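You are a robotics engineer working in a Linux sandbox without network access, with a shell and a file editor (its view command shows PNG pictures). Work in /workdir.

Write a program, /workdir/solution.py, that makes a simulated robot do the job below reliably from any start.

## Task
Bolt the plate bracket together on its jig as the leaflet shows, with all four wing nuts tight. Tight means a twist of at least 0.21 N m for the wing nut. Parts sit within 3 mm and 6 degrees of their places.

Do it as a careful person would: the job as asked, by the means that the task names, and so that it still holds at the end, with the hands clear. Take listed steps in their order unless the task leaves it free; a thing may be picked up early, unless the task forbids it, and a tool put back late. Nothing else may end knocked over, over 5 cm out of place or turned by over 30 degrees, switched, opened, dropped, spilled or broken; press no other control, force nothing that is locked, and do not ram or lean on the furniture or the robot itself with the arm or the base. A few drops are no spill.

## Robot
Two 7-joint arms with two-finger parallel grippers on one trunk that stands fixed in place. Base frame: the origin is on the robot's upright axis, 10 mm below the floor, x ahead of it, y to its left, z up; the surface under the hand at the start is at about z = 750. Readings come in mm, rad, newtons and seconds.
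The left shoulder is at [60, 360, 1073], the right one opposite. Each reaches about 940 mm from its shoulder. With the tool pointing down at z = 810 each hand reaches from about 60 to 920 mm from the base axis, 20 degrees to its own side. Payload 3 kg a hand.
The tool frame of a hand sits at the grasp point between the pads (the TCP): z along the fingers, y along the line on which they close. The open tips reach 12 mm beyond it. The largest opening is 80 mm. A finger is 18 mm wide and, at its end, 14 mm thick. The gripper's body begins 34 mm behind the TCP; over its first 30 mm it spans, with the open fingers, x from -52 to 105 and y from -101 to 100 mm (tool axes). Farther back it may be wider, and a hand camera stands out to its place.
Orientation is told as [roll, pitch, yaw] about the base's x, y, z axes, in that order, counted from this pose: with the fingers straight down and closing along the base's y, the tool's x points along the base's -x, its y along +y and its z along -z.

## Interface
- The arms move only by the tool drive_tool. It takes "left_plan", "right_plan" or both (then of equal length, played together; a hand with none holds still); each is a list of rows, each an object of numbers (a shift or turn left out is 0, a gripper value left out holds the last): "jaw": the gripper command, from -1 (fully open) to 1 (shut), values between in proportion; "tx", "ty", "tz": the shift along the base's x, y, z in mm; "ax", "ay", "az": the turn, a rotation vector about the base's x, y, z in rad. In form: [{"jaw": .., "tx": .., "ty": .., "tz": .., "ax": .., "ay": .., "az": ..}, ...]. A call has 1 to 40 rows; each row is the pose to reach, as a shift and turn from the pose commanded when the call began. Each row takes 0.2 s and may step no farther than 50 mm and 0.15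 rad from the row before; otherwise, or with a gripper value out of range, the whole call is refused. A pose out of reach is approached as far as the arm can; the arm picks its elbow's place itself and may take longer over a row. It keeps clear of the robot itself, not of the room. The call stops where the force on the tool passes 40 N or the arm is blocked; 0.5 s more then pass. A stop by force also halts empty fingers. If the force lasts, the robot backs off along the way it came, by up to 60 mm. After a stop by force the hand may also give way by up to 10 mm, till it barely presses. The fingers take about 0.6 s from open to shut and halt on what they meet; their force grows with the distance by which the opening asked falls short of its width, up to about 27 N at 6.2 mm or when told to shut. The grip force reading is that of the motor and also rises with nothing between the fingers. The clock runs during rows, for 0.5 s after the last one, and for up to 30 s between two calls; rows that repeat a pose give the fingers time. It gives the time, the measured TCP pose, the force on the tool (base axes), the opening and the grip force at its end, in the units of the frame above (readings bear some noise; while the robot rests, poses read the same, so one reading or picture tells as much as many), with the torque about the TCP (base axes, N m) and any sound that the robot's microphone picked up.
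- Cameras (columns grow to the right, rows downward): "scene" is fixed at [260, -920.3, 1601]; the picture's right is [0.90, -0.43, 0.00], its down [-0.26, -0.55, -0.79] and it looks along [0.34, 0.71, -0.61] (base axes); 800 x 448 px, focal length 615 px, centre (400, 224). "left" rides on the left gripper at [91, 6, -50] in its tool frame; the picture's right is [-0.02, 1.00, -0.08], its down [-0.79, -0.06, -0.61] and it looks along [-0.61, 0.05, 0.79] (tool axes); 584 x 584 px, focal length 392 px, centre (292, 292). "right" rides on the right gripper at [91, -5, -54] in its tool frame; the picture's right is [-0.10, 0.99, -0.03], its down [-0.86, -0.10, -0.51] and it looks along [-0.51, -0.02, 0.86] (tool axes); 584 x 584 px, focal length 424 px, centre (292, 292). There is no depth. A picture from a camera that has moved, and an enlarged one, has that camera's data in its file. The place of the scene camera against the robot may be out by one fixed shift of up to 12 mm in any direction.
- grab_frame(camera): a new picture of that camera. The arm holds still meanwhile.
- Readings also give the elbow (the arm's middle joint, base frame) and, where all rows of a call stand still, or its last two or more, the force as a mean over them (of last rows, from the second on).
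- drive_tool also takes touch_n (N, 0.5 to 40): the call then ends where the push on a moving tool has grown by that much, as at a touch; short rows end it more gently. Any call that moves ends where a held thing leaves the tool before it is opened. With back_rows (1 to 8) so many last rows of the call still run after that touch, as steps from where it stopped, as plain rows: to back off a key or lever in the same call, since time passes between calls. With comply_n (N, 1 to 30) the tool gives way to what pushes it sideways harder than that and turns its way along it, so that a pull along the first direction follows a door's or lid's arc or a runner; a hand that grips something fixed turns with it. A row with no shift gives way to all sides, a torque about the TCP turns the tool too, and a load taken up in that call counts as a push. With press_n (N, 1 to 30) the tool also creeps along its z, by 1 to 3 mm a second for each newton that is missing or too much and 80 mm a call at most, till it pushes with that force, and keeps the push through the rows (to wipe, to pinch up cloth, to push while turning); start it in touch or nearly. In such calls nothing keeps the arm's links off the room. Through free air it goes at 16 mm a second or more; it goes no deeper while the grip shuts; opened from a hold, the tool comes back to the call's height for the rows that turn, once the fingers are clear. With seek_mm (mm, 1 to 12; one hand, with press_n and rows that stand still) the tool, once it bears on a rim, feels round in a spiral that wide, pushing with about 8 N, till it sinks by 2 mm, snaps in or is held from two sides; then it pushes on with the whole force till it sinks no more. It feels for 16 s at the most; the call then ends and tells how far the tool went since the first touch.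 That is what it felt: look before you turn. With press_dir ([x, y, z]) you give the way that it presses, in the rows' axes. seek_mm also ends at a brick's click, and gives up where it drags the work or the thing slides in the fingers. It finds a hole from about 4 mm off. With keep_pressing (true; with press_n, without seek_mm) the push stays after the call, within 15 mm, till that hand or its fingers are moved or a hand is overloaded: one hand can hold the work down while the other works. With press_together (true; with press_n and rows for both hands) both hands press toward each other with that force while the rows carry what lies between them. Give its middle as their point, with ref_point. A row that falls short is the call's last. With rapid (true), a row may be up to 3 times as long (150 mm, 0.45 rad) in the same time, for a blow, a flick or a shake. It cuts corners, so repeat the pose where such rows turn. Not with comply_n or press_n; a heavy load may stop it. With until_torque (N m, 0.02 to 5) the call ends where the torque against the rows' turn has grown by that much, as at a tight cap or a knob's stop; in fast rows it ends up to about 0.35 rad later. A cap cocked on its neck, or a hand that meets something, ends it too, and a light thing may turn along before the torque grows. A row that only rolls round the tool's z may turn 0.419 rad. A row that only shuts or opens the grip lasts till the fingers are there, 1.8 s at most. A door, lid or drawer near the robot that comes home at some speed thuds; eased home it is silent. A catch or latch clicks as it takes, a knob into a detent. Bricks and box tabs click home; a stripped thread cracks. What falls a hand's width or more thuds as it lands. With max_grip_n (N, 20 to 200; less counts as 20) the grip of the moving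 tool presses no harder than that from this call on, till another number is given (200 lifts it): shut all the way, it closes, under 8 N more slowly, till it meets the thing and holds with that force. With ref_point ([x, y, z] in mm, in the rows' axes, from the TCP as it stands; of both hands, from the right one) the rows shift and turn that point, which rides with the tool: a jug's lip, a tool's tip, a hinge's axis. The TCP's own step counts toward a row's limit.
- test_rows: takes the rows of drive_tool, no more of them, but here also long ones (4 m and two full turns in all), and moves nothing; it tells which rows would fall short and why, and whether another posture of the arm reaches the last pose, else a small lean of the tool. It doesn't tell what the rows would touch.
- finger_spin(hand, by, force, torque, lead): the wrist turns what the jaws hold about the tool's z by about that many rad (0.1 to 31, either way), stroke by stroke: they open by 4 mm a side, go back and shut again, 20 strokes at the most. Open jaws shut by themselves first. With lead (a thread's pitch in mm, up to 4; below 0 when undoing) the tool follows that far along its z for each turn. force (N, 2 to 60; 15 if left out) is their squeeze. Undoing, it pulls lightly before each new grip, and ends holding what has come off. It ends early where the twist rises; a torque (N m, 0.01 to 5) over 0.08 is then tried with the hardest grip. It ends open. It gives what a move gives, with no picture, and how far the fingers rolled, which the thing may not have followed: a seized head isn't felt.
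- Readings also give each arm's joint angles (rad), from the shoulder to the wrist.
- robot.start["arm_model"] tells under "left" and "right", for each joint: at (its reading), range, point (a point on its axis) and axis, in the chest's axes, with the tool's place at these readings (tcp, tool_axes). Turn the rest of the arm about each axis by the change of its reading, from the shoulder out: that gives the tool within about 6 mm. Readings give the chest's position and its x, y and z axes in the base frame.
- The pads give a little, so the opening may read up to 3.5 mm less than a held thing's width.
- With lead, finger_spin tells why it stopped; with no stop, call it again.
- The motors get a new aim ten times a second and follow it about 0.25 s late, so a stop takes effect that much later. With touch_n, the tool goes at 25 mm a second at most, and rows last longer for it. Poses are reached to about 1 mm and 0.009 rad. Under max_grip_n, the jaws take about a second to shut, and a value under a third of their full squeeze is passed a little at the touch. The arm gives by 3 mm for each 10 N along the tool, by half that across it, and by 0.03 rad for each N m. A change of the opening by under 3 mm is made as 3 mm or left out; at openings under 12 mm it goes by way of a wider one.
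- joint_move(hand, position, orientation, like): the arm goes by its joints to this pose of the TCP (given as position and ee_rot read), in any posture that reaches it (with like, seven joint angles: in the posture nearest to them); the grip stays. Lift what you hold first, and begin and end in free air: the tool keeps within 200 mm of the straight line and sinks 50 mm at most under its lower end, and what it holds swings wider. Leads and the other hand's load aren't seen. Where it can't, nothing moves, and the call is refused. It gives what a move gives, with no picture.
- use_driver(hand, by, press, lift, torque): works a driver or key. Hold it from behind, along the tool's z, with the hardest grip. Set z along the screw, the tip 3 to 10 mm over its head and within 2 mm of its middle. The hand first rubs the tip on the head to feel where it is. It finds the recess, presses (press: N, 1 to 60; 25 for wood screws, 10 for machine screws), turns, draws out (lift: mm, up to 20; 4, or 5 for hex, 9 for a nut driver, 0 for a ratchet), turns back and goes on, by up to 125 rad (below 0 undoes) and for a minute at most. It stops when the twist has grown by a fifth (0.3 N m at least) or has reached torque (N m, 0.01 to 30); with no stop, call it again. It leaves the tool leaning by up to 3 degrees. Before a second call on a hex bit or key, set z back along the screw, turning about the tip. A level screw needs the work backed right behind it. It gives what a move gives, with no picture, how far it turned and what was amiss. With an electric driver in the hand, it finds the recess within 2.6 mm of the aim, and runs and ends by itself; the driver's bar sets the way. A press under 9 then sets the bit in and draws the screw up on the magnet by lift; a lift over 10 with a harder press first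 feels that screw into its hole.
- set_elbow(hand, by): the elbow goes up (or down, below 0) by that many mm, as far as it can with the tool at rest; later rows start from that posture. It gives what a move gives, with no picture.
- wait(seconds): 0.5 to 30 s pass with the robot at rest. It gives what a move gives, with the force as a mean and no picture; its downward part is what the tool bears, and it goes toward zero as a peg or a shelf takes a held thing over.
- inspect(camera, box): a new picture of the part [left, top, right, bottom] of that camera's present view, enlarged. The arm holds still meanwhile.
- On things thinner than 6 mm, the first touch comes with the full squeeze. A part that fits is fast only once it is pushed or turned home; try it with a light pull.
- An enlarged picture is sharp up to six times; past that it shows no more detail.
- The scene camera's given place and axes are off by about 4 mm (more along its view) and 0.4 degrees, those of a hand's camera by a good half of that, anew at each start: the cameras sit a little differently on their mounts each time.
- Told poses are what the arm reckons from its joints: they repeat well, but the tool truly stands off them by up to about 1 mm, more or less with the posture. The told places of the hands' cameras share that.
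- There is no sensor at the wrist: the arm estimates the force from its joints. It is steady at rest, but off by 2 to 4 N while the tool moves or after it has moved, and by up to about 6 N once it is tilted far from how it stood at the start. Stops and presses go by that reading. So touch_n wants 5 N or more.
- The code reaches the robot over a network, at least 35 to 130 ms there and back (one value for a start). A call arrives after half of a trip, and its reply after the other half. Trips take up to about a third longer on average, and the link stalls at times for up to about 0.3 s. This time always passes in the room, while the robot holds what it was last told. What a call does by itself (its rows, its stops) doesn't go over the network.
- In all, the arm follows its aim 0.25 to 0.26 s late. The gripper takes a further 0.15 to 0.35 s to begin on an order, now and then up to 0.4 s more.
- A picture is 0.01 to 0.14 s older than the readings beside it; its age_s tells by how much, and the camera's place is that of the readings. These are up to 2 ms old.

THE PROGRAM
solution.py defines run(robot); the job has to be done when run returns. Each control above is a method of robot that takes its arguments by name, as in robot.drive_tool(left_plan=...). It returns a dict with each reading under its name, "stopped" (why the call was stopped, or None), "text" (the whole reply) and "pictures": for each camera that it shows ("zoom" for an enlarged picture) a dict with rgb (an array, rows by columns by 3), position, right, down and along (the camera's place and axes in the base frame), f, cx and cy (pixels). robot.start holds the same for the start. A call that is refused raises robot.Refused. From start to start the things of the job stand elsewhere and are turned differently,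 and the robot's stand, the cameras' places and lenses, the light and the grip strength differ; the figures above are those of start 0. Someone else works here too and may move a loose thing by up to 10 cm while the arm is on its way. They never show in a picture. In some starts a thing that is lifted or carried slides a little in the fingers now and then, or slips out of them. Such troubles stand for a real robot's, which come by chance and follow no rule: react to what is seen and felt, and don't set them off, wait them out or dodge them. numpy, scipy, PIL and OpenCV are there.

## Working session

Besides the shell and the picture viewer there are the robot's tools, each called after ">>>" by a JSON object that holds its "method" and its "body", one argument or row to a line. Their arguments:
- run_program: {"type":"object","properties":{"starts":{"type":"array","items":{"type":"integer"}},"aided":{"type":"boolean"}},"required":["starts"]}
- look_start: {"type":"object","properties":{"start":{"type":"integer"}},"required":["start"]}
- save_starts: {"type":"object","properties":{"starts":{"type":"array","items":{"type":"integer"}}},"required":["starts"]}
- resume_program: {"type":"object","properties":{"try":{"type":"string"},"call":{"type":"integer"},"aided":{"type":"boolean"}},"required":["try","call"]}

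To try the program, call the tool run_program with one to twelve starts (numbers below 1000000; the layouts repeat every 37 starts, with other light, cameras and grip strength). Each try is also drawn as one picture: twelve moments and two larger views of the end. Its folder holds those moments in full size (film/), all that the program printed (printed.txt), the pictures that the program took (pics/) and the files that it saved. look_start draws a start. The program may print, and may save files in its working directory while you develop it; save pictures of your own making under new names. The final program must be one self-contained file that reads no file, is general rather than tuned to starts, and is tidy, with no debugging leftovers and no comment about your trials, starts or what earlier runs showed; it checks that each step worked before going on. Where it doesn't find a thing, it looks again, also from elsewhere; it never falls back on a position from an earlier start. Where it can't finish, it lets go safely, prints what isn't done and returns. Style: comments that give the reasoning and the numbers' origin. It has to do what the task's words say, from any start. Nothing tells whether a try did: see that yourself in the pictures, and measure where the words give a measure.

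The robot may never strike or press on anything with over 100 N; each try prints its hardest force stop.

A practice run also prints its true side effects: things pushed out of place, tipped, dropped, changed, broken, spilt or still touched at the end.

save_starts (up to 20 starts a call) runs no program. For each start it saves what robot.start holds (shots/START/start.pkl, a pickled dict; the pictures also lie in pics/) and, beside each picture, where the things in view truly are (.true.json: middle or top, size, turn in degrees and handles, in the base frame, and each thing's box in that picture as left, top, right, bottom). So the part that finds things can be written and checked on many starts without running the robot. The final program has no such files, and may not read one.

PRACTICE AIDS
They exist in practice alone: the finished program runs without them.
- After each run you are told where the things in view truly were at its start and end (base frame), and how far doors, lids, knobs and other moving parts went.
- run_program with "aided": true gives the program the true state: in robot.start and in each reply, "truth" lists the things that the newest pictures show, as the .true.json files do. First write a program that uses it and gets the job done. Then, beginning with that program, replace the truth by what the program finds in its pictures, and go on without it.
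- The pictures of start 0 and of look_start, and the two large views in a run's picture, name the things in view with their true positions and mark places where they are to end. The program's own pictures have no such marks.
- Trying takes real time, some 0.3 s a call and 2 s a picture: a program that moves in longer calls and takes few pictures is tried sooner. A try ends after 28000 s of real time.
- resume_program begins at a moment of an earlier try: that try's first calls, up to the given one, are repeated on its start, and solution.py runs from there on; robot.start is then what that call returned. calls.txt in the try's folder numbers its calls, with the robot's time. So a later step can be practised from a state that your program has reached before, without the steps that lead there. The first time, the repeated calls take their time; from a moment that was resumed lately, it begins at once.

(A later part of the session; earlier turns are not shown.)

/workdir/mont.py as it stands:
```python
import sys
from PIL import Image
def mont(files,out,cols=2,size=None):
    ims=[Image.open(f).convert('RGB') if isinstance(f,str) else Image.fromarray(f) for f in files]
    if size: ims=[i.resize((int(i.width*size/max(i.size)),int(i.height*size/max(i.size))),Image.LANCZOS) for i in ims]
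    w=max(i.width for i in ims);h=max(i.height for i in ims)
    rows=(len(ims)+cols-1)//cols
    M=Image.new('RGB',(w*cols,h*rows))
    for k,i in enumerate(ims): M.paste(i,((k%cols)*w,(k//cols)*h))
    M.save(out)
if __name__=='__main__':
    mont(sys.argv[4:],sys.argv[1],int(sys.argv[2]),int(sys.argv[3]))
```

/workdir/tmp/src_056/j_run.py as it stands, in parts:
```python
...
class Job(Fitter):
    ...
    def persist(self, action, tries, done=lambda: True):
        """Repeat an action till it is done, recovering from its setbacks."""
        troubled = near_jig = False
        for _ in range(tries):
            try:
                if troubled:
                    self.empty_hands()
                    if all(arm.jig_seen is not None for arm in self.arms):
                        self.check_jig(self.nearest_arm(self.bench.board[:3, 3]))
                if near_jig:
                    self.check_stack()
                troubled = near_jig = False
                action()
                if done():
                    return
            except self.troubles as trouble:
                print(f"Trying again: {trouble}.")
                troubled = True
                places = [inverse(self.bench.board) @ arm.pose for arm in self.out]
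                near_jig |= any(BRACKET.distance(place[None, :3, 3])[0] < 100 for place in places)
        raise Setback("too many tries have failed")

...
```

```bash
cd /workdir && for s in 259 260 263 265 266 269 270 277; do echo -n "$s inj $(grep -c INJECT runs/056_start$s/log.txt) setbacks $(grep -c 'Trying' runs/056_start$s/log.txt); "; done; echo; for s in 270 277; do grep -e '!!' -e note_fitted runs/056_start$s/log.txt | sed 's/ *\([0-9]*\) *[0-9.]* */\1 /; s/Trying again//' | cut -c1-100 | uniq -f1 -c | tail -28; done
```

```text
259 inj 4 setbacks 8; 260 inj 3 setbacks 5; 263 inj 8 setbacks 11; 265 inj 5 setbacks 6; 266 inj 5 setbacks 5; 269 inj 12 setbacks 21; 270 inj 1 setbacks 14; 277 inj 10 setbacks 28; 
      1 119 note_fitted -> bolt 1 real 349 (0.0s)
      1 138 note_fitted -> bolt 2 real 377 (0.0s)
      1 161 note_fitted -> bolt 3 real 426 (0.0s)
      1 180 note_fitted -> bolt 4 real 450 (0.0s)
      1 195 !! : the left arm was stopped over the jig: INJECTED.
      4 344 !! : no bolt is where one was seen.
      1 860 note_fitted -> bolt 1 real 1766 (0.0s)
      5 868 !! : no bolt is where one was seen.
      1 1220 note_fitted -> bolt 1 real 2270 (0.0s)
      1 1224 note_fitted -> bolt 2 real 2278 (0.0s)
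      2 1232 !! : no bolt is where one was seen.
      1 1496 note_fitted -> bolt 1 real 2705 (0.0s)
      1 1502 note_fitted -> bolt 2 real 2717 (0.0s)
      1 1506 note_fitted -> bolt 3 real 2723 (0.0s)
      2 1525 !! : no bolt is where one was seen.
      1 1666 !! Not finished: too many tries have failed. Parts still to fit: {'bolt': 4, 'plate': 2, 'liner
      1 1668 !! fitted 0 real 2950 MB 413
      1 138 note_fitted -> bolt 1 real 344 (0.0s)
      1 157 note_fitted -> bolt 2 real 373 (0.0s)
      1 170 !! : the left arm was stopped on its way: INJECTED.
      1 185 !! : no bolt is where one was seen.
      1 216 !! : the left arm was stopped on its way: INJECTED.
      1 260 !! : the bolt has slid in the fingers.
      1 263 !! : the left arm was stopped on its way: INJECTED.
      1 315 !! : the right arm was stopped on its way: INJECTED.
      1 358 !! : the left arm was stopped on its way: INJECTED.
      1 406 !! : the left arm was stopped over the socket: INJECTED.
      2 421 !! : no bolt is where one was seen.
      1 474 !! : the left arm was stopped on its way: INJECTED.
      1 566 note_fitted -> bolt 3 real 1188 (0.0s)
      1 624 note_fitted -> bolt 4 real 1323 (0.0s)
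      1 643 note_fitted -> plate 5 real 1361 (0.0s)
      1 655 !! : the left arm was stopped on its way up: INJECTED.
      1 682 note_fitted -> liner 6 real 1416 (0.0s)
      1 700 note_fitted -> spacer 7 real 1445 (0.0s)
      1 718 note_fitted -> spacer 8 real 1484 (0.0s)
      1 736 note_fitted -> spacer 9 real 1513 (0.0s)
      1 774 note_fitted -> spacer 10 real 1578 (0.0s)
      2 787 !! : the left arm was stopped on its way: INJECTED.
     14 812 !! : no plate is where one was seen.
      1 1005 !! Not finished: too many tries have failed. Parts still to fit: {'plate': 1, 'washer': 4, 'win
      1 1007 !! fitted 10 real 2058 MB 476
```

```bash
cd /workdir && W=140 ./lg 056 270 188 240 | grep -v -e survey -e choose | head -30; echo; W=140 ./lg 056 277 785 850 | grep -v -e survey -e choose -e see_jig| head -40
```

```text
188 lower -> -0.0 L [-136.5 0.2 21. ] lean0 roll-66
191 pick -> w 55.1 hold [0.0 -0.0 6.47]
193 check_hold -> [0.4 -0.1 0.04] [-0.2 -0.6 -0.61] [0.71]
195 . {} F [-1.6, -0.6, -0.3] T [0.2, -0.15, -0.01] w 0.0 at [-0.3 -0.6 65.17] 
195 !! Trying again: the left arm was stopped over the jig: INJECTED.
198 see_jig -> left [0.2 -1.1 0. ] t0.0 y0.0 [0.99]
198 check_stack 
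204 measure -> left [-0.2 -90.4 17.7 ] t0.1 y9.5 [0.51]
212 measure -> left None [0.49]
220 measure -> left None [0.46]
228 measure -> left None [0.49]
231 identify -> [-3.7 -47.4 32.81] None [0.42, 0.28, 0.15, 0.17]
232 identify -> [-2.8 17.5 32.74] bolt [0.2 30.6 25.16] t3.4 y56.4 [0.57, 0.22, 0.12, 0.19]
240 measure -> left None [0.46]

785 pick -> w 55.0 hold [0.2 0.0 6.02]
787 . {} F [2.0, 2.1, 3.3] T [-0.28, 0.15, -0.17] w 0.0 at [-34. 238.1 90.31] 
787 !! Trying again: the left arm was stopped on its way: INJECTED.
792 identify_sheet -> plate [-45.6 312.5 14.68] t0.7 y85.9 0.86
792 move -> fit plate at [-45.6 312.5 14.68] t0.7 y85.9 cost 0.0 grip 0.0 L [-45.6 312.5 20.87] lean0 roll-18
796 measure -> left [-45.1 312.2 14.17] t0.2 y85.9 [0.8]
796 move -> fit plate at [-45.1 312.2 14.17] t0.2 y85.9 cost 0.0 grip 0.0 L [-45.1 312.2 20.55] lean0 roll-18
800 lower -> 0.7 L [-45.1 312.2 20.55] lean0 roll-18
803 pick -> w 55.2 hold [-0.2 0.0 7.13]
805 . {} F [2.5, 2.7, 1.0] T [-0.27, 0.24, -0.02] w 0.0 at [-0.2 0.5 91.58] 
805 !! Trying again: the left arm was stopped on its way: INJECTED.
808 check_stack 
812 measure -> left None [0.36]
812 !! Trying again: no plate is where one was seen.
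817 identify_sheet -> plate [-42.4 47.6 17.13] t36.3 y179.7 0.90
821 measure -> left [-42.9 47.0 17.82] t38.4 y179.8 [0.94]
821 move -> shift plate at [-42.9 47.0 18.56] t38.4 y179.8 cost 9.2 grip 4.9 L [-25.6 135.0 37.08] lean24 roll-88
825 measure -> left [-42.7 46.7 17.43] t38.3 y179.9 [0.92]
825 move -> shift plate at [-42.7 46.7 18.17] t38.3 y179.9 cost 9.4 grip 5.1 L [-25.3 134.7 36.26] lean24 roll-89
829 lower -> 0.2 L [-25.3 134.7 36.26] lean24 roll-89
832 pick -> w 2.2 hold [-88.2 2.7 28.89]
833 check_hold -> [-6.7 -0.8 11.37] [0.8 0.3 -0.07] [0.76]
835 check_hold -> [-0.0 -0.5 -0.1 ] [-0.1 0.2 0.04] [0.8]
837 lower -> 0.4 L [-135.3 221.0 70.36] lean36 roll-6
839 move -> shift plate at [-39.8 200.5 37.16] t53.6 y-90.5 cost 21.2 grip 0.0 L [-39.7 213.1 59.25] lean18 roll-4
843 measure -> left None [0.07]
843 !! Trying again: no plate is where one was seen.
848 identify_sheet -> plate [-48.7 231.3 10.08] t19.9 y89.7 0.96
```

```bash
cd /workdir && W=140 ./lg 056 277 848 935 | grep -v -e survey -e choose -e see_jig| head -32; R=runs/056_start277; ls $R | grep d09 | tr '\n' ' '
```

```text
848 identify_sheet -> plate [-48.7 231.3 10.08] t19.9 y89.7 0.96
852 measure -> left [-49.4 230.8 9.64] t19.2 y89.6 [0.89]
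852 move -> none
856 measure -> left [-49.2 230.7 9.67] t19.2 y89.7 [0.89]
856 move -> none
856 move -> none
856 nudge -> L [-49.0 272.2 12.31] lean0 roll-101 None way [-0.1 -20. 0. ]
859 lower -> -0.0 L [-49.0 272.2 12.31] lean0 roll-101
866 identify_sheet -> plate [-49.9 220.8 12.85] t26.6 y89.8 0.89
870 measure -> left [-49.8 220.5 12.95] t26.2 y89.7 [0.92]
870 move -> none
874 measure -> left [-49.6 220.3 13.04] t25.9 y89.6 [0.93]
874 move -> none
874 move -> none
874 nudge -> L [-168.6 221.6 12.31] lean0 roll-8 None way [40. -0.2 0.02]
877 lower -> 0.1 L [-168.6 221.6 12.31] lean0 roll-8
878 . {'touch_n': 8.0} F [2.1, 2.7, 2.6] T [-0.28, 0.18, -0.04] w 0.0 at [-150.9 221.3 12.35] ['stopped in row 9 (left hand): the force on t
884 identify_sheet -> plate [-34.1 232.6 9.24] t19.2 y89.8 0.86
888 measure -> left [-34.1 232.2 9.71] t18.5 y89.7 [0.93]
888 move -> none
892 measure -> left [-33.7 232.1 9.63] t18.7 y89.6 [0.89]
892 move -> none
892 move -> none
892 nudge -> L [85.2 225.9 26.34] lean0 roll-186 None way [-110. 0.6 -0.06]
895 lower -> 0.2 L [85.2 225.9 26.34] lean0 roll-186
896 . {'touch_n': 8.0} F [3.3, 2.8, 1.3] T [-0.25, 0.2, -0.12] w 0.0 at [33.5 227.2 25.65] ['stopped in row 18 (left hand): the force on the
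902 identify_sheet -> plate [-76.2 246.4 -1.14] t1.8 y89.7 0.89
902 move -> shift plate at [-76.2 246.4 -1.14] t1.8 y89.7 cost 5.2 grip 2.1 L [-32.2 246.1 11.21] lean0 roll-8
906 measure -> left [-76.2 245.5 0.54] t0.2 y89.9 [0.75]
906 !! Trying again: no plate is where one was seen.
911 identify_sheet -> plate [-75.6 245.9 -0.87] t1.7 y90.0 0.85
911 move -> shift plate at [-75.6 245.9 -0.87] t1.7 y90.0 cost 4.5 grip 1.4 L [-53.6 245.9 11.21] lean0 roll-8
d0900.jpg d0902.jpg d0904.jpg d0906.jpg d0909.jpg d0911.jpg d0913.jpg d0915.jpg d0918.jpg d0920.jpg d0922.jpg d0924.jpg d0927.jpg d0929.jpg d0931.jpg d0933.jpg d0936.jpg d0938.jpg d0940.jpg d0942.jpg d0945.jpg d0947.jpg d0949.jpg d0951.jpg d0954.jpg d0956.jpg d0958.jpg d0960.jpg d0963.jpg d0965.jpg d0967.jpg d0969.jpg d0972.jpg d0974.jpg d0976.jpg d0978.jpg d0981.jpg d0983.jpg d0985.jpg d0987.jpg d0990.jpg d0992.jpg d0994.jpg d0996.jpg d0999.jpg 
```

```bash
cd /workdir && R=runs/056_start277; python3 mont.py tmp/m.png 3 450 $R/d0850.jpg $R/d0856.jpg $R/d0906.jpg runs/056_start270/d0206.jpg runs/056_start270/d0208.jpg runs/056_start270/d0198.jpg; grep see_jig $R/log.txt | awk '$1>800 && $1<915' | cut -c1-90
```

```text
 808 1637.5  see_jig -> left [-0.03 -0.38  0.  ] t0.0 y-0.0 [0.35] (0.7s)
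 815 1651.1  see_jig -> left [-0.03 -0.38  0.  ] t0.0 y-0.0 [0.53] (0.8s)
 846 1725.2  see_jig -> left [ 0.03 -0.6   0.  ] t0.0 y-0.0 [0.74] (0.2s)
 864 1785.3  see_jig -> left [ 0.05 -0.64  0.  ] t0.0 y-0.0 [0.74] (0.2s)
 882 1848.1  see_jig -> left [ 0.05 -0.39  0.  ] t0.0 y-0.0 [0.74] (0.2s)
 900 1914.9  see_jig -> left [-0.35 -0.41 -0.  ] t0.0 y0.1 [0.74] (0.2s)
 909 1930.7  see_jig -> left [-0.12 -0.4   0.  ] t0.0 y0.1 [0.74] (0.2s)
```

View /workdir/tmp/m.png

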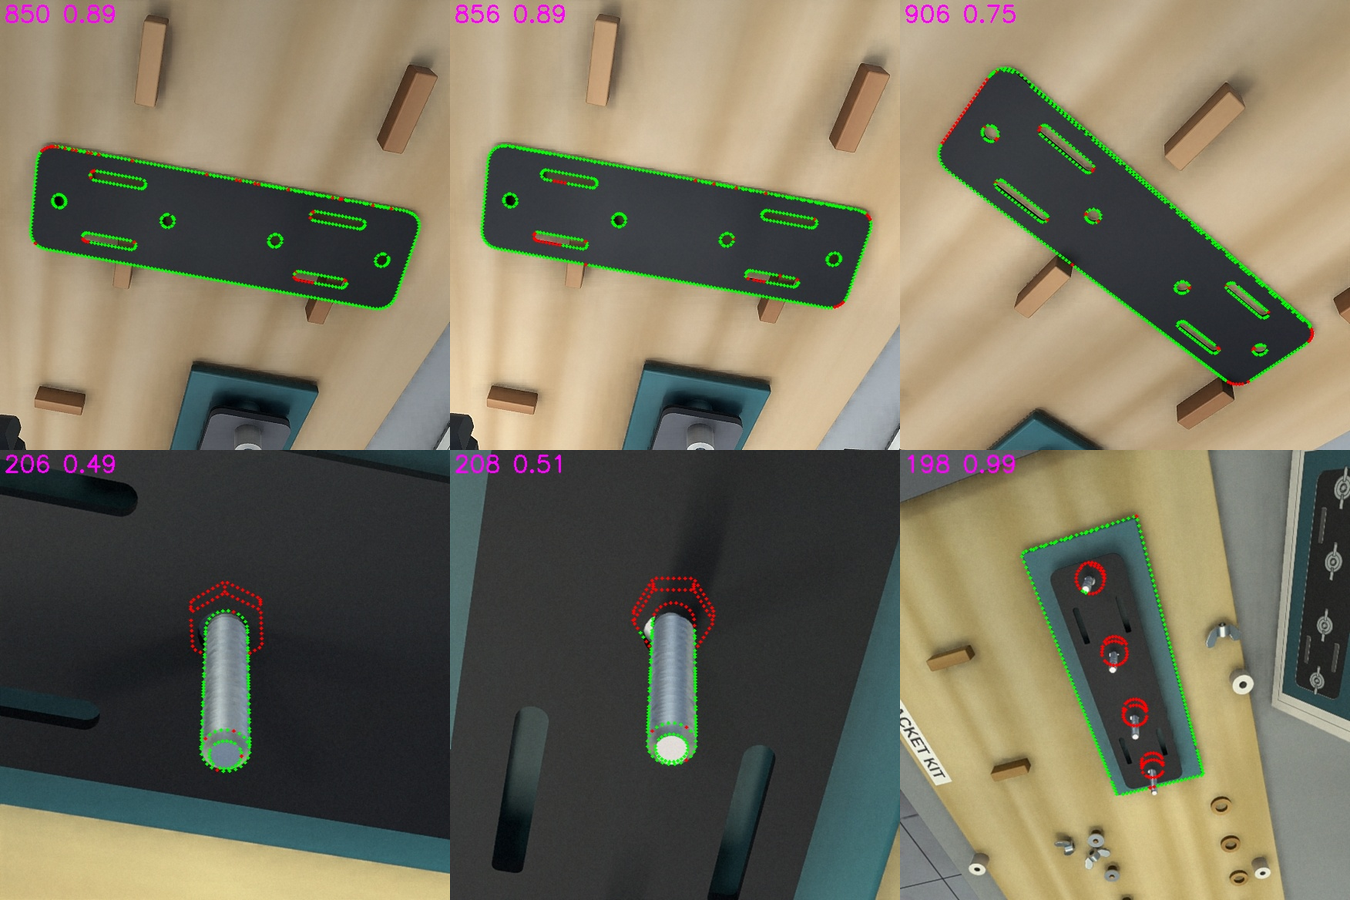

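```bash
cd /workdir && wc -l src/* && cat src/j_run.py
```

```text
    85 src/a_base.py
    89 src/b_shape.py
   156 src/c_kit.py
   294 src/d_view.py
   200 src/e_arm.py
   237 src/f_bench.py
   304 src/g_plan.py
   297 src/h_look.py
   282 src/i_job.py
   248 src/j_run.py
  2192 total
# ---------------------------------------------------------------------------
# The job.
# ---------------------------------------------------------------------------

def steps():
    """The leaflet's steps: each part's kind and its seat in the board's frame."""
    for y in STATIONS:
        yield BOLT, shift(0, y, SOCKET_FLOOR)
    z = SOCKET_TOP
    for kind in (PLATE, LINER, SPACER, PLATE, WASHER, NUT):
        for y in (0,) if kind in SHEETS else STATIONS:
            yield kind, shift(0, y, z)
        z += kind.height


class Job(Fitter):
    def __init__(self, robot):
        super().__init__(robot)
        self.troubles = (Setback, robot.Refused)
        self.tight = []
        self.touched = []  # parts that may have been pushed
        self.knocked = False  # the stack may have been, since it was last seen level
        self.nudges = 0  # since the last good grip; each goes farther than the one before

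    def open_steps(self):
        return [(kind, seat) for kind, seat in steps()
                if not any(np.array_equal(part.seat, seat) for part in self.bench.fitted)]

    def arm_at(self, seat):
        """The nearest arm that has measured a seat."""
        arms = [arm for arm in self.arms if seat[1, 3] in arm.stations or len(arm.stations) == len(STATIONS)]
        return min(arms, key=lambda arm: np.linalg.norm(apply(self.bench.board, seat[:3, 3]) - arm.shoulder))

    def plan(self, part, arms, others=None):
        """A planner for a part and its best move: a part that isn't wanted now is only shifted."""
        kind, seat = self.open_steps()[0]
        planner = Planner(self.bench, self.arms, part, seat, others)
        return planner, planner.move(arms, (FIT, STAND, SHIFT) if part.kind is kind else (SHIFT,))

    def candidates(self, kind):
        """Groups of parts that may be moved next, the most urgent first: what has fallen
        onto the jig, the parts of the wanted kind, and what keeps the fingers from those."""
        loose = self.bench.loose
        wanted = [part for part in loose if part.kind is kind]
        yield [part for part in loose if self.bench.on_jig(part) and part.kind in SHEETS]
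        yield [part for part in loose if self.bench.on_jig(part)]
        yield [part for part in wanted if part.staged]
        yield wanted
        for part in wanted:
            if self.plan(part, self.arms, self.bench.fitted)[1].grip:
                yield from ([other] for other in self.bench.beside(part, 50))

    def choose(self, kind, seat):
        """The part to look at closely and move next, and the arm for that."""
        for parts in self.candidates(kind):
            parts = [self.bench.topmost(part) for part in parts]
            for part in parts:
                if part.kind is kind and np.linalg.norm((part.pose - self.bench.board @ seat)[:3, 3]) < 8:
                    return part, self.arm_at(seat)
            moves = [move for move in (self.plan(part, self.arms)[1] for part in parts) if move.grip]
            if moves:
                move = min(moves, key=lambda move: move.cost + np.linalg.norm((move.part.pose - self.bench.board)[:2, 3]) / 999)
                return move.part, move.grip.arm
            for part in parts:
                if not part.stuck:  # a closer look may still show a way to move it
                    return part, self.nearest_arm(part.middle)
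        for part in [part for part in self.bench.loose if part.kind is kind]:
            self.bench.strike(part)  # so that it is looked for afresh
        raise Setback(f"no {kind.name} was found that can be taken")

    def look_for(self, kind):
        """Search for all missing parts. One of the wanted kind may also have fallen into
        place, where a survey takes its edges for those of the parts under it."""
        bench, near = self.bench, self.bench.last_loss
        self.survey(SHEETS, near)
        self.survey(SMALL_PARTS, near)
        for other, seat in self.open_steps():
            if other is kind and bench.missing([kind]):
                bench.loose.append(Part(kind, bench.board @ seat, 0))
                with contextlib.suppress(Setback):
                    self.locate(self.arm_at(seat), bench.loose[-1])
        bench.last_loss, bench.searched, bench.fruitless = near, True, bool(bench.missing(SMALL_PARTS))

    def advance(self):
        """Make one move toward the first open step: find a part, measure it, and fit it or set it down."""
        bench, (kind, seat) = self.bench, self.open_steps()[0]
        while self.touched:
            if (part := self.touched.pop()) in bench.loose:
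                with contextlib.suppress(Setback):
                    self.locate(self.nearest_arm(part.middle), part)
        if not (bench.searched and any(part.kind is kind for part in bench.loose)):
            self.look_for(kind)
        part, arm = self.choose(kind, seat)
        self.locate(arm, part)
        for other, seat in self.open_steps():  # it may have fallen into place
            if part.kind is other is kind and seated(kind, part.pose, self.seat_for(arm, seat)):
                return self.note_fitted(part, seat)
        return self.handle(part, arm)

    def handle(self, part, arm):
        planner, move = self.plan(part, [arm])
        if move.grip is None:
            planner, move = self.plan(part, self.arms)
        self.touched = self.bench.beside(part, 5) + [part]
        if (move.grip is None or len(part.failed_grips) > 2) and (nudge := planner.nudge(25 * self.nudges)):
            self.nudges, self.knocked = self.nudges + 1, True
            self.nudge(part, *nudge)
            return self.check_jig(nudge.arm)
        if move.grip is None:
            part.stuck = True
            raise Setback(f"the {part.kind.name} can't be moved as it lies")
        if move.use == FIT and self.knocked:
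            self.right_stack()
            self.knocked = False
        self.knocked |= self.bench.on_jig(part)
        self.pick(part, move.grip)
        self.touched.remove(part)
        self.nudges = 0
        if move.use == FIT:
            return self.fit(planner, move.grip.arm)
        return self.set_down(planner, move.grip.arm, move.use)

    def empty_hands(self):
        """After a setback: lift the hand clear and set down what it holds."""
        for arm in list(self.out):
            part, pose = arm.load, arm.pose
            self.rise(arm)
            if part and arm.width < 1:
                part.pose, arm.load = pose @ arm.hold, None
                seat = self.bench.board @ self.open_steps()[0][1]
                if np.linalg.norm((part.pose - seat)[:2, 3]) < 3:  # it may have fallen into place
                    part.pose = seat
                else:
                    self.bench.strike(part)
            if arm.load:
                self.set_down(Planner(self.bench, self.arms, part, self.open_steps()[0][1]), arm, SHIFT)

    def see_stack(self, arm, top):
        """The pose of the stack's topmost sheet, however far it is tipped, and its support."""
        spacers = [tuple(apply(inverse(top.seat) @ part.seat, part.shape.solids[0]))
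                   for part in self.bench.fitted if part.kind is SPACER]
        shape, views = Shape(top.shape.solids + spacers, top.shape.rims, top.shape.spacing), []
        for _ in range(2):
            self.go_to_see(arm, apply(top.pose, top.shape.solids[0][1]), 200, [view.eye for view in views], top)
            views.append(self.close_up(arm, apply(top.pose, shape.corners), 20))
        guesses = [top.pose @ turn(0, angle * DEG, 0) for angle in range(-40, 41, 2)]
        return search(views, shape, guesses, grid(8, 1, (0, 1, 2)), (3, 3, 3, 0.1, 0.1, 0.03))

    def right_stack(self):
        """Till the top plate stiffens it, a knock can leave the stack tipped over in the shallow
        sockets. The shut fingers then bring its raised edge down again."""
        sheets = [part for part in self.bench.fitted if part.kind in SHEETS]
        if not 0 < len(sheets) < 3:
            return
        top, arm = sheets[-1], self.arm_at(sheets[-1].seat)
        pose, support = self.see_stack(arm, top)
        if support < HINTED or abs(pose[2, 0]) < np.sin(12 * DEG):
            return
        edge = np.sign(pose[2, 0]) * top.shape.corners[:, 0].max(), 0, top.kind.height
        raised, level = (apply(each, edge) + FINGERTIP * UP for each in (pose, top.pose))
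        tools = [within_reach(arm, placed(self.bench.board @ yaw @ DOWN, raised)) for yaw in YAWS[::12]]
        tool = min(tools, key=lambda entry: entry[0])[1]
        self.travel(arm, tool, 0)
        if self.lower(arm, tool) < SAG:
            # A little past level, since the bolts lag by their play in the holes.
            arm.drive([placed(tool, level - 1.5 * UP)], stride=2, rest=3, touch_n=TOUCH)
        raise Setback("the stack had tipped over")

    def check_stack(self):
        """See that what can be knocked off the jig is still in place: the bolts till a plate
        is on them, and the nuts. What has come off counts as lost."""
        fitted = self.bench.fitted
        self.knocked = True
        for part in [part for part in fitted if part.kind is NUT or len(fitted) <= BOLT.count]:
            arm = self.arm_at(part.seat)
            pose = self.measure(arm, part.shape, part.pose, (3, 3, 2, 0.05, 0.05, 1.2 if part.kind is NUT else 0.2), part)
            if pose is not None and seated(part.kind, pose, self.seat_for(arm, part.seat)):
                part.pose = pose
            else:
                self.bench.strike(part)

    def slack_nuts(self):
        return [part for part in self.bench.fitted if part.kind is NUT and part not in self.tight]

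    def tighten(self):
        """Tighten the next nut, from the middle outward. From its bolt's tip that takes six turns."""
        nut = min(self.slack_nuts(), key=lambda part: abs(part.seat[1, 3]))
        arm = self.arm_at(nut.seat)
        for _ in range(16):
            if self.stroke(arm, nut, self.seat_for(arm, nut.seat), 0.3):
                self.tight.append(nut)
                return
        raise Setback("a wing nut doesn't come tight")

    def work_left(self):
        return len(self.open_steps()) + NUT.count - sum(nut in self.bench.fitted for nut in self.tight)

    def persist(self, action, tries, done=lambda: True):
        """Repeat an action till it is done, recovering from its setbacks."""
        troubled = near_jig = False
        for _ in range(tries):
            try:
                if troubled:
                    self.empty_hands()
                    if all(arm.jig_seen is not None for arm in self.arms):
                        self.check_jig(self.nearest_arm(self.bench.board[:3, 3]))
                if near_jig:
                    self.check_stack()
                troubled = near_jig = False
                action()
                if done():
                    return
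            except self.troubles as trouble:
                print(f"Trying again: {trouble}.")
                troubled = True
                places = [inverse(self.bench.board) @ arm.pose for arm in self.out]
                near_jig |= any(BRACKET.distance(place[None, :3, 3])[0] < 100 for place in places)
        raise Setback("too many tries have failed")

    def work(self):
        self.persist(self.find_bench, 3)
        for _ in range(3):
            while left := self.work_left():
                self.persist(lambda: self.advance() if self.open_steps() else self.tighten(), 20,
                             lambda: self.work_left() < left)
            self.persist(self.check_stack, 3)
            if not self.work_left():
                return
        raise Setback("the wing nuts don't stay on")

    def withdraw(self):
        self.empty_hands()
        for arm in list(self.out):
            self.park(arm)


def run(robot):
    job = Job(robot)
    try:
        job.work()
        print("The bracket is bolted together, with all four wing nuts tight.")
    except Setback as setback:
        unfitted = collections.Counter(kind.name for kind, _ in job.open_steps())
        print(f"Not finished: {setback}. Parts still to fit: {dict(unfitted)}. Wing nuts tight: {len(job.tight)} of 4.")
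    for _ in range(3):
        with contextlib.suppress(*job.troubles):
            job.withdraw()
            break
```

```bash
cd /workdir && cat src/f_bench.py
```

```text
# ---------------------------------------------------------------------------
# What lies where on the bench.
# ---------------------------------------------------------------------------

SHEET_FACE = grid(100, 4) * (0.25, 1, 1)  # points all over a sheet's underside


def drawn_in(points):
    """A part's points, moved 2 mm toward its middle as seen from above: it may touch what stands beside it."""
    return points - 2 * unit((points - points.mean(0)) * (1, 1, 0))


class Relief:
    """The height of the topmost thing over each square mm of the table."""

    SIZE = (1400, 2000)
    CORNER = np.array([0, -900])

    def __init__(self, table, things):
        self.heights = np.full(self.SIZE, table, np.float32)
        self.widened = {0: self.heights}
        for shape, pose in things:
            for solid, (normals, offsets) in zip(shape.solids, shape.planes):
                outline = apply(pose, np.vstack(solid))[:, :2] - self.CORNER
                low = np.floor(outline.min(0)).astype(int)
                mask = np.zeros(np.ceil(outline.max(0)).astype(int) - low + 1, np.uint8)
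                cv2.fillConvexPoly(mask, cv2.convexHull(np.round(outline - low)[:, ::-1].astype(np.int32)), 1)
                cells = np.argwhere(mask) + low
                normals = normals @ pose[:3, :3].T
                upper = normals[:, 2] > 0.2
                normals, offsets = normals[upper], offsets[upper] + normals[upper] @ pose[:3, 3]
                tops = ((offsets - (cells + self.CORNER) @ normals[:, :2].T) / normals[:, 2]).min(1)
                cells = tuple(np.clip(cells, 0, np.array(self.SIZE) - 1).T)
                self.heights[cells] = np.maximum(self.heights[cells], tops)

    def under(self, points, margin=0):
        """The greatest height within the margin (mm) of each point."""
        if margin not in self.widened:
            disc = cv2.getStructuringElement(cv2.MORPH_ELLIPSE, (2 * margin + 1,) * 2)
            self.widened[margin] = cv2.dilate(self.heights, disc)
        cells = (np.asarray(points)[..., :2] - self.CORNER + 0.5).astype(int)
        return self.widened[margin].take(cells @ (self.SIZE[1], 1), mode="clip")

    def clearance(self, points, margin):
        return np.min(points[:, 2] - self.under(points, margin))

    def drop(self, points, eye):
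        """One view leaves a thing's distance open: the shift along the line of sight that brings it
        to bear on what lies under its middle."""
        shifts = np.outer(np.arange(-70, 70, 0.5), unit(points.mean(0) - eye))
        moved = np.vstack([np.r_[points[:, :2].mean(0), points[:, 2].min()], points]) + shifts[:, None]
        sunk = moved[..., 2] < self.under(moved)
        free = np.flatnonzero(~sunk[:sunk[:, 0].argmax()].any(1))
        return shifts[free[-1]] if len(free) else np.zeros(3)

    def landed(self, shape, pose, eye):
        return shift(self.drop(drawn_in(apply(pose, shape.points[::5])), eye)) @ pose

    def laid(self, sheet_pose):
        """How a sheet comes to lie there: in the plane above all things that puts its middle lowest."""
        level = placed(turn(0, 0, heading(sheet_pose[:3, 1]) - np.pi / 2), sheet_pose[:3, 3])
        heights = self.under(apply(level, SHEET_FACE))
        rise_x, rise_y, level[2, 3] = linprog(UP, -(SHEET_FACE + UP), -heights, bounds=(None, None)).x
        return level @ aligning(UP, (-rise_x, -rise_y, 1))


class Bench:
    def __init__(self, board, leaflet_pose):
        self.level, self.leaflet = board[2, 3], leaflet_pose
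        self.loose, self.fitted = [], []
        self.last_loss, self.searched = apply(board, (-60, -400, 0)), False  # a search starts among the pegs
        self.fruitless = False  # the last search left a part unfound, so the next follows fainter clues
        self.lay_board(board)

    def lay_board(self, board):
        self.board = board
        self.fixtures = [(JIG, board), (LEAFLET, self.leaflet)] + [
            (shape, board @ pose) for shape, poses in ((PEG, PEGS), (WOOD_RING, WOOD_RINGS), (REST, RESTS))
            for pose in poses]
        self.bare = self.relief([])
        self.overhead = Relief(self.level + BRACKET_TOP, [(LEAFLET, self.leaflet)])

    def parts(self, without=None):
        return [part for part in self.loose + self.fitted if part is not without]

    def things(self, parts):
        return self.fixtures + [(part.shape, part.pose) for part in parts]

    def relief(self, parts):
        return Relief(self.level + TABLE, [(BOARD, self.board)] + self.things(parts))

    def ground(self, without=None):
        """The relief of all that a part may lie on."""
        return self.relief([part for part in self.parts(without) if part.kind in SHEETS])

    def missing(self, kinds):
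        return [kind for kind in kinds if sum(part.kind is kind for part in self.parts()) < kind.count]

    def topmost(self, part):
        """The part itself or, if it is a sheet that others have fallen onto, the highest of those."""
        back = inverse(part.pose)
        above = [other for other in self.loose if other is not part and part.kind in SHEETS and part.shape.hides(
            apply(back @ other.pose, other.shape.points), apply(back, part.middle - 1e4 * UP)).sum() > 5]
        return max(above, key=lambda other: (other.kind not in SHEETS, other.middle[2]), default=part)

    def beside(self, part, reach):
        """The loose parts within so many mm of a part, the nearest first."""
        gaps = {other: part.shape.distance(apply(inverse(part.pose) @ other.pose, other.shape.points)).min()
                for other in self.loose if other is not part}
        return [other for other in sorted(gaps, key=gaps.get) if gaps[other] < reach]

    def skyline(self, part):
        """What a part is carried over. A small one goes low, so that it can't bounce far if it slips:
        over all that is known, and everywhere over a loose part's height, as someone may move one."""
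        if part.kind in SHEETS:
            return self.overhead
        tallest = BOLT if len(self.fitted) < BOLT.count else NUT
        return Relief(self.level + tallest.height + 3, [(BRACKET, self.board)] + self.things(self.parts(part)))

    def on_table(self, points):
        x, y, _ = apply(inverse(self.board), points).T
        return (x > TABLE_EDGE) & (np.abs(y) < TABLE_END)

    def on_jig(self, part):
        x, y, _ = apply(inverse(self.board) @ part.pose, part.shape.points).T
        return np.any((np.abs(x) < 40) & (np.abs(y) < 115))

    def holds(self, part):
        """Whether a part is on the table, and not one of those drawn on the leaflet."""
        x, y, _ = apply(inverse(self.leaflet), part.middle)
        return self.on_table(part.middle) and (x < 0 or abs(y) > LEAFLET.corners[:, 1].max())

    def settle(self, part, pose):
        """Note a part's measured pose: either end up if both are alike, and on what
        bears it. Gives False if that pose lies sunk in the ground or in a fitted sheet, and so can't be."""
        if part.kind not in (BOLT, NUT) and pose[2, 2] < 0:
            pose = pose @ about(part.shape.middle, turn(np.pi, 0, 0))
        gap = self.ground(part).clearance(apply(pose, part.shape.corners), 0)
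        part.pose = shift(0, 0, -gap) @ pose if abs(gap) < 2 else pose
        corners = drawn_in(apply(pose, part.shape.corners))
        return np.mean(corners[:, 2] < self.bare.under(corners) - 2.5) < 0.15 and all(
            np.linalg.norm(other.middle - apply(pose, part.shape.middle)) > 2.4  # on one another they are 4 mm apart
            for other in self.fitted if other.kind in SHEETS)

    def is_new(self, part):
        return all(np.linalg.norm(other.middle - part.middle) > 8 + part.shape.radius / 8
                   for other in self.parts() if other.kind is part.kind)

    def add(self, part):
        """Note a newly seen part, unless a known one fills its place."""
        if self.is_new(part):
            self.settle(part, part.pose)
            self.loose.append(part)

    def strike(self, part):
        """Forget a part that isn't where it was."""
        (self.fitted if part in self.fitted else self.loose).remove(part)
        self.last_loss, self.searched = part.middle, False

    def unexplained(self, view):
        """The view without the edges of the known things."""
        known, label = np.zeros((2, *view.rgb.shape[:2]), np.uint8)
        for shape, pose in self.things(self.parts()) + view.screens:
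            bears = shape in (JIG, PLATE.shape, LINER.shape)  # something may lie on these
            view.fill(known, shape.solids[bears:], pose)
            if bears:
                known |= np.isfinite(view.traced(shape, pose, 2))
        view.fill(label, [[LABEL]], self.board)
        if label.any():  # its print is black
            known |= label & (view.rgb.max(2) < 0.4 * np.percentile(view.rgb.max(2)[label > 0], 80))
        # The board's and the label's lines run so close together that a part would vanish among them:
        # there, only edges that run their way are left out.
        lines = np.abs(wrap(view.traced(BOARD, self.board, 3) - view.edge_pixels[1], np.pi)) < 25 * DEG
        return view.masked(lines | cv2.dilate(known, np.ones((11, 11), np.uint8)))

    def clue(self, view, examined):
        """The most marked new place where the view has edges of no known thing that run
        in more than one direction (shadows of long things run in one), or None."""
        edges = self.unexplained(view).strong_edges
        edges[edges] = self.on_table(view.on_level(np.argwhere(edges)[:, ::-1], self.level + TABLE))
        scale = 1 / view.pixel_size(view.on_level(np.array(edges.shape) / 2, self.level))
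        angle = view.edge_pixels[1]
        total, cosine, sine = (cv2.GaussianBlur((edges * weight).astype(np.float32), (0, 0), 7 * scale) * scale
                               for weight in (1, np.cos(2 * angle), np.sin(2 * angle)))
        crossing = total - np.hypot(cosine, sine)  # mm of edge for each square mm; a part has 0.06 or more
        crossing[crossing < 0.7 * cv2.dilate(crossing, np.ones((int(24 * scale),) * 2, np.uint8))] = 0
        for place in examined:
            cv2.circle(crossing, view.project(place).clip(-9999, 9999).astype(int).tolist(), int(17 * scale), 0, -1)
        place = view.on_level(cv2.minMaxLoc(crossing)[3], self.level + 8)
        if crossing.max() < (0.012 if self.fruitless else 0.025):
            return None
        return place + self.ground().drop(place[None] - 8 * UP, view.eye - 8 * UP)

    def identify(self, view, place, kinds):
        """The small part that best explains the edges at a place, if any does."""
        ground, relief, pixel = self.ground(), self.relief(self.parts()), view.project(place)
        level = np.median(ground.under(place + grid(15, 5)))

        def match(kind, attitudes, span):
            shape, doubt = kind.shape, (3, 3, 1, span, span, 0.2)
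            spots = view.on_level(pixel, level + np.array([apply(pose, shape.middle)[2:] for pose in attitudes]))
            guesses = [shift(x, y, level) @ pose for (x, y, _), pose in zip(spots, attitudes)]
            pose, support = search([view], shape, guesses, grid(max(15, shape.radius), 1), doubt)
            if support > 0.25:
                pose, support = tumble([view], shape, ground.landed(shape, pose, view.eye), doubt, (span,))
            part = Part(kind, ground.landed(shape, pose, view.eye), support, view.eye)
            propped = kind.rests_level(pose, 20) or np.ptp(relief.under(part.middle + ring(shape.radius, 0))) > 1
            return [part] if support > SEEN and propped and self.holds(part) and view.allows(shape, pose) else []

        found = [part for kind in kinds for attitudes in (kind.standing, kind.lying) if attitudes
                 for part in match(kind, attitudes, 0.12)]
        if not any(part.certain for part in found) and np.ptp(relief.under(place + grid(24, 3))) > 1:
            found += [part for kind in self.missing(kinds) or kinds for part in match(kind, kind.leaning, 0.25)]
        # A washer's edges are a part of a spacer's: weigh by their length. A nut seldom balances on its wings.
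        return max(found, default=None, key=lambda part: (part.support - 0.4 - 0.08 * (tilt(part.pose) > 150 * DEG))
                   * len(part.shape.edges(part.pose, view.eye)[0]))

    def identify_sheet(self, view, place):
        """The best fit of a missing plate or liner within 200 mm of a place, if there is any."""
        view, doubt, found = self.unexplained(view), (5, 5, 2, 0.03, 0.03, 0.1), []
        # On its rests, on the board, fallen across other things, or leaning on them with one long edge down.
        for level, slant in ((REST_TOP, 0), (0, 0), (30, 0), (50, 0), (16, 35), (24, 60), (28, 80)):
            guesses = [shift(*place[:2], self.level + level) @ turn(0, 0, yaw * DEG) @ turn(0, slant * DEG, 0)
                       for yaw in range(0, 360 if slant else 180, 3)]
            pose, support = search([view], LINER.shape, guesses, grid(200, 4), doubt, 2.5)
            if support < SURE:
                pose, support = tumble([view], LINER.shape, pose, (5, 5, 8, 0.2, 0.2, 0.1), (0.4, 0.1))
            slots = fit([view], SLOTS, pose @ shift(0, 0, 1), (1, 1, 1, 0.01, 0.01, 0.01))
            kind, pose = (PLATE, slots[0]) if slots[1] > HINTED else (LINER, pose)
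            part = Part(kind, *fit([view], kind.shape, pose, doubt, 3), view.eye)
            if part.support > SEEN and self.missing([kind]) and self.holds(part) and self.is_new(part):
                found.append(part)
                if part.certain:
                    break
        return max(found, key=lambda part: part.support, default=None)
```

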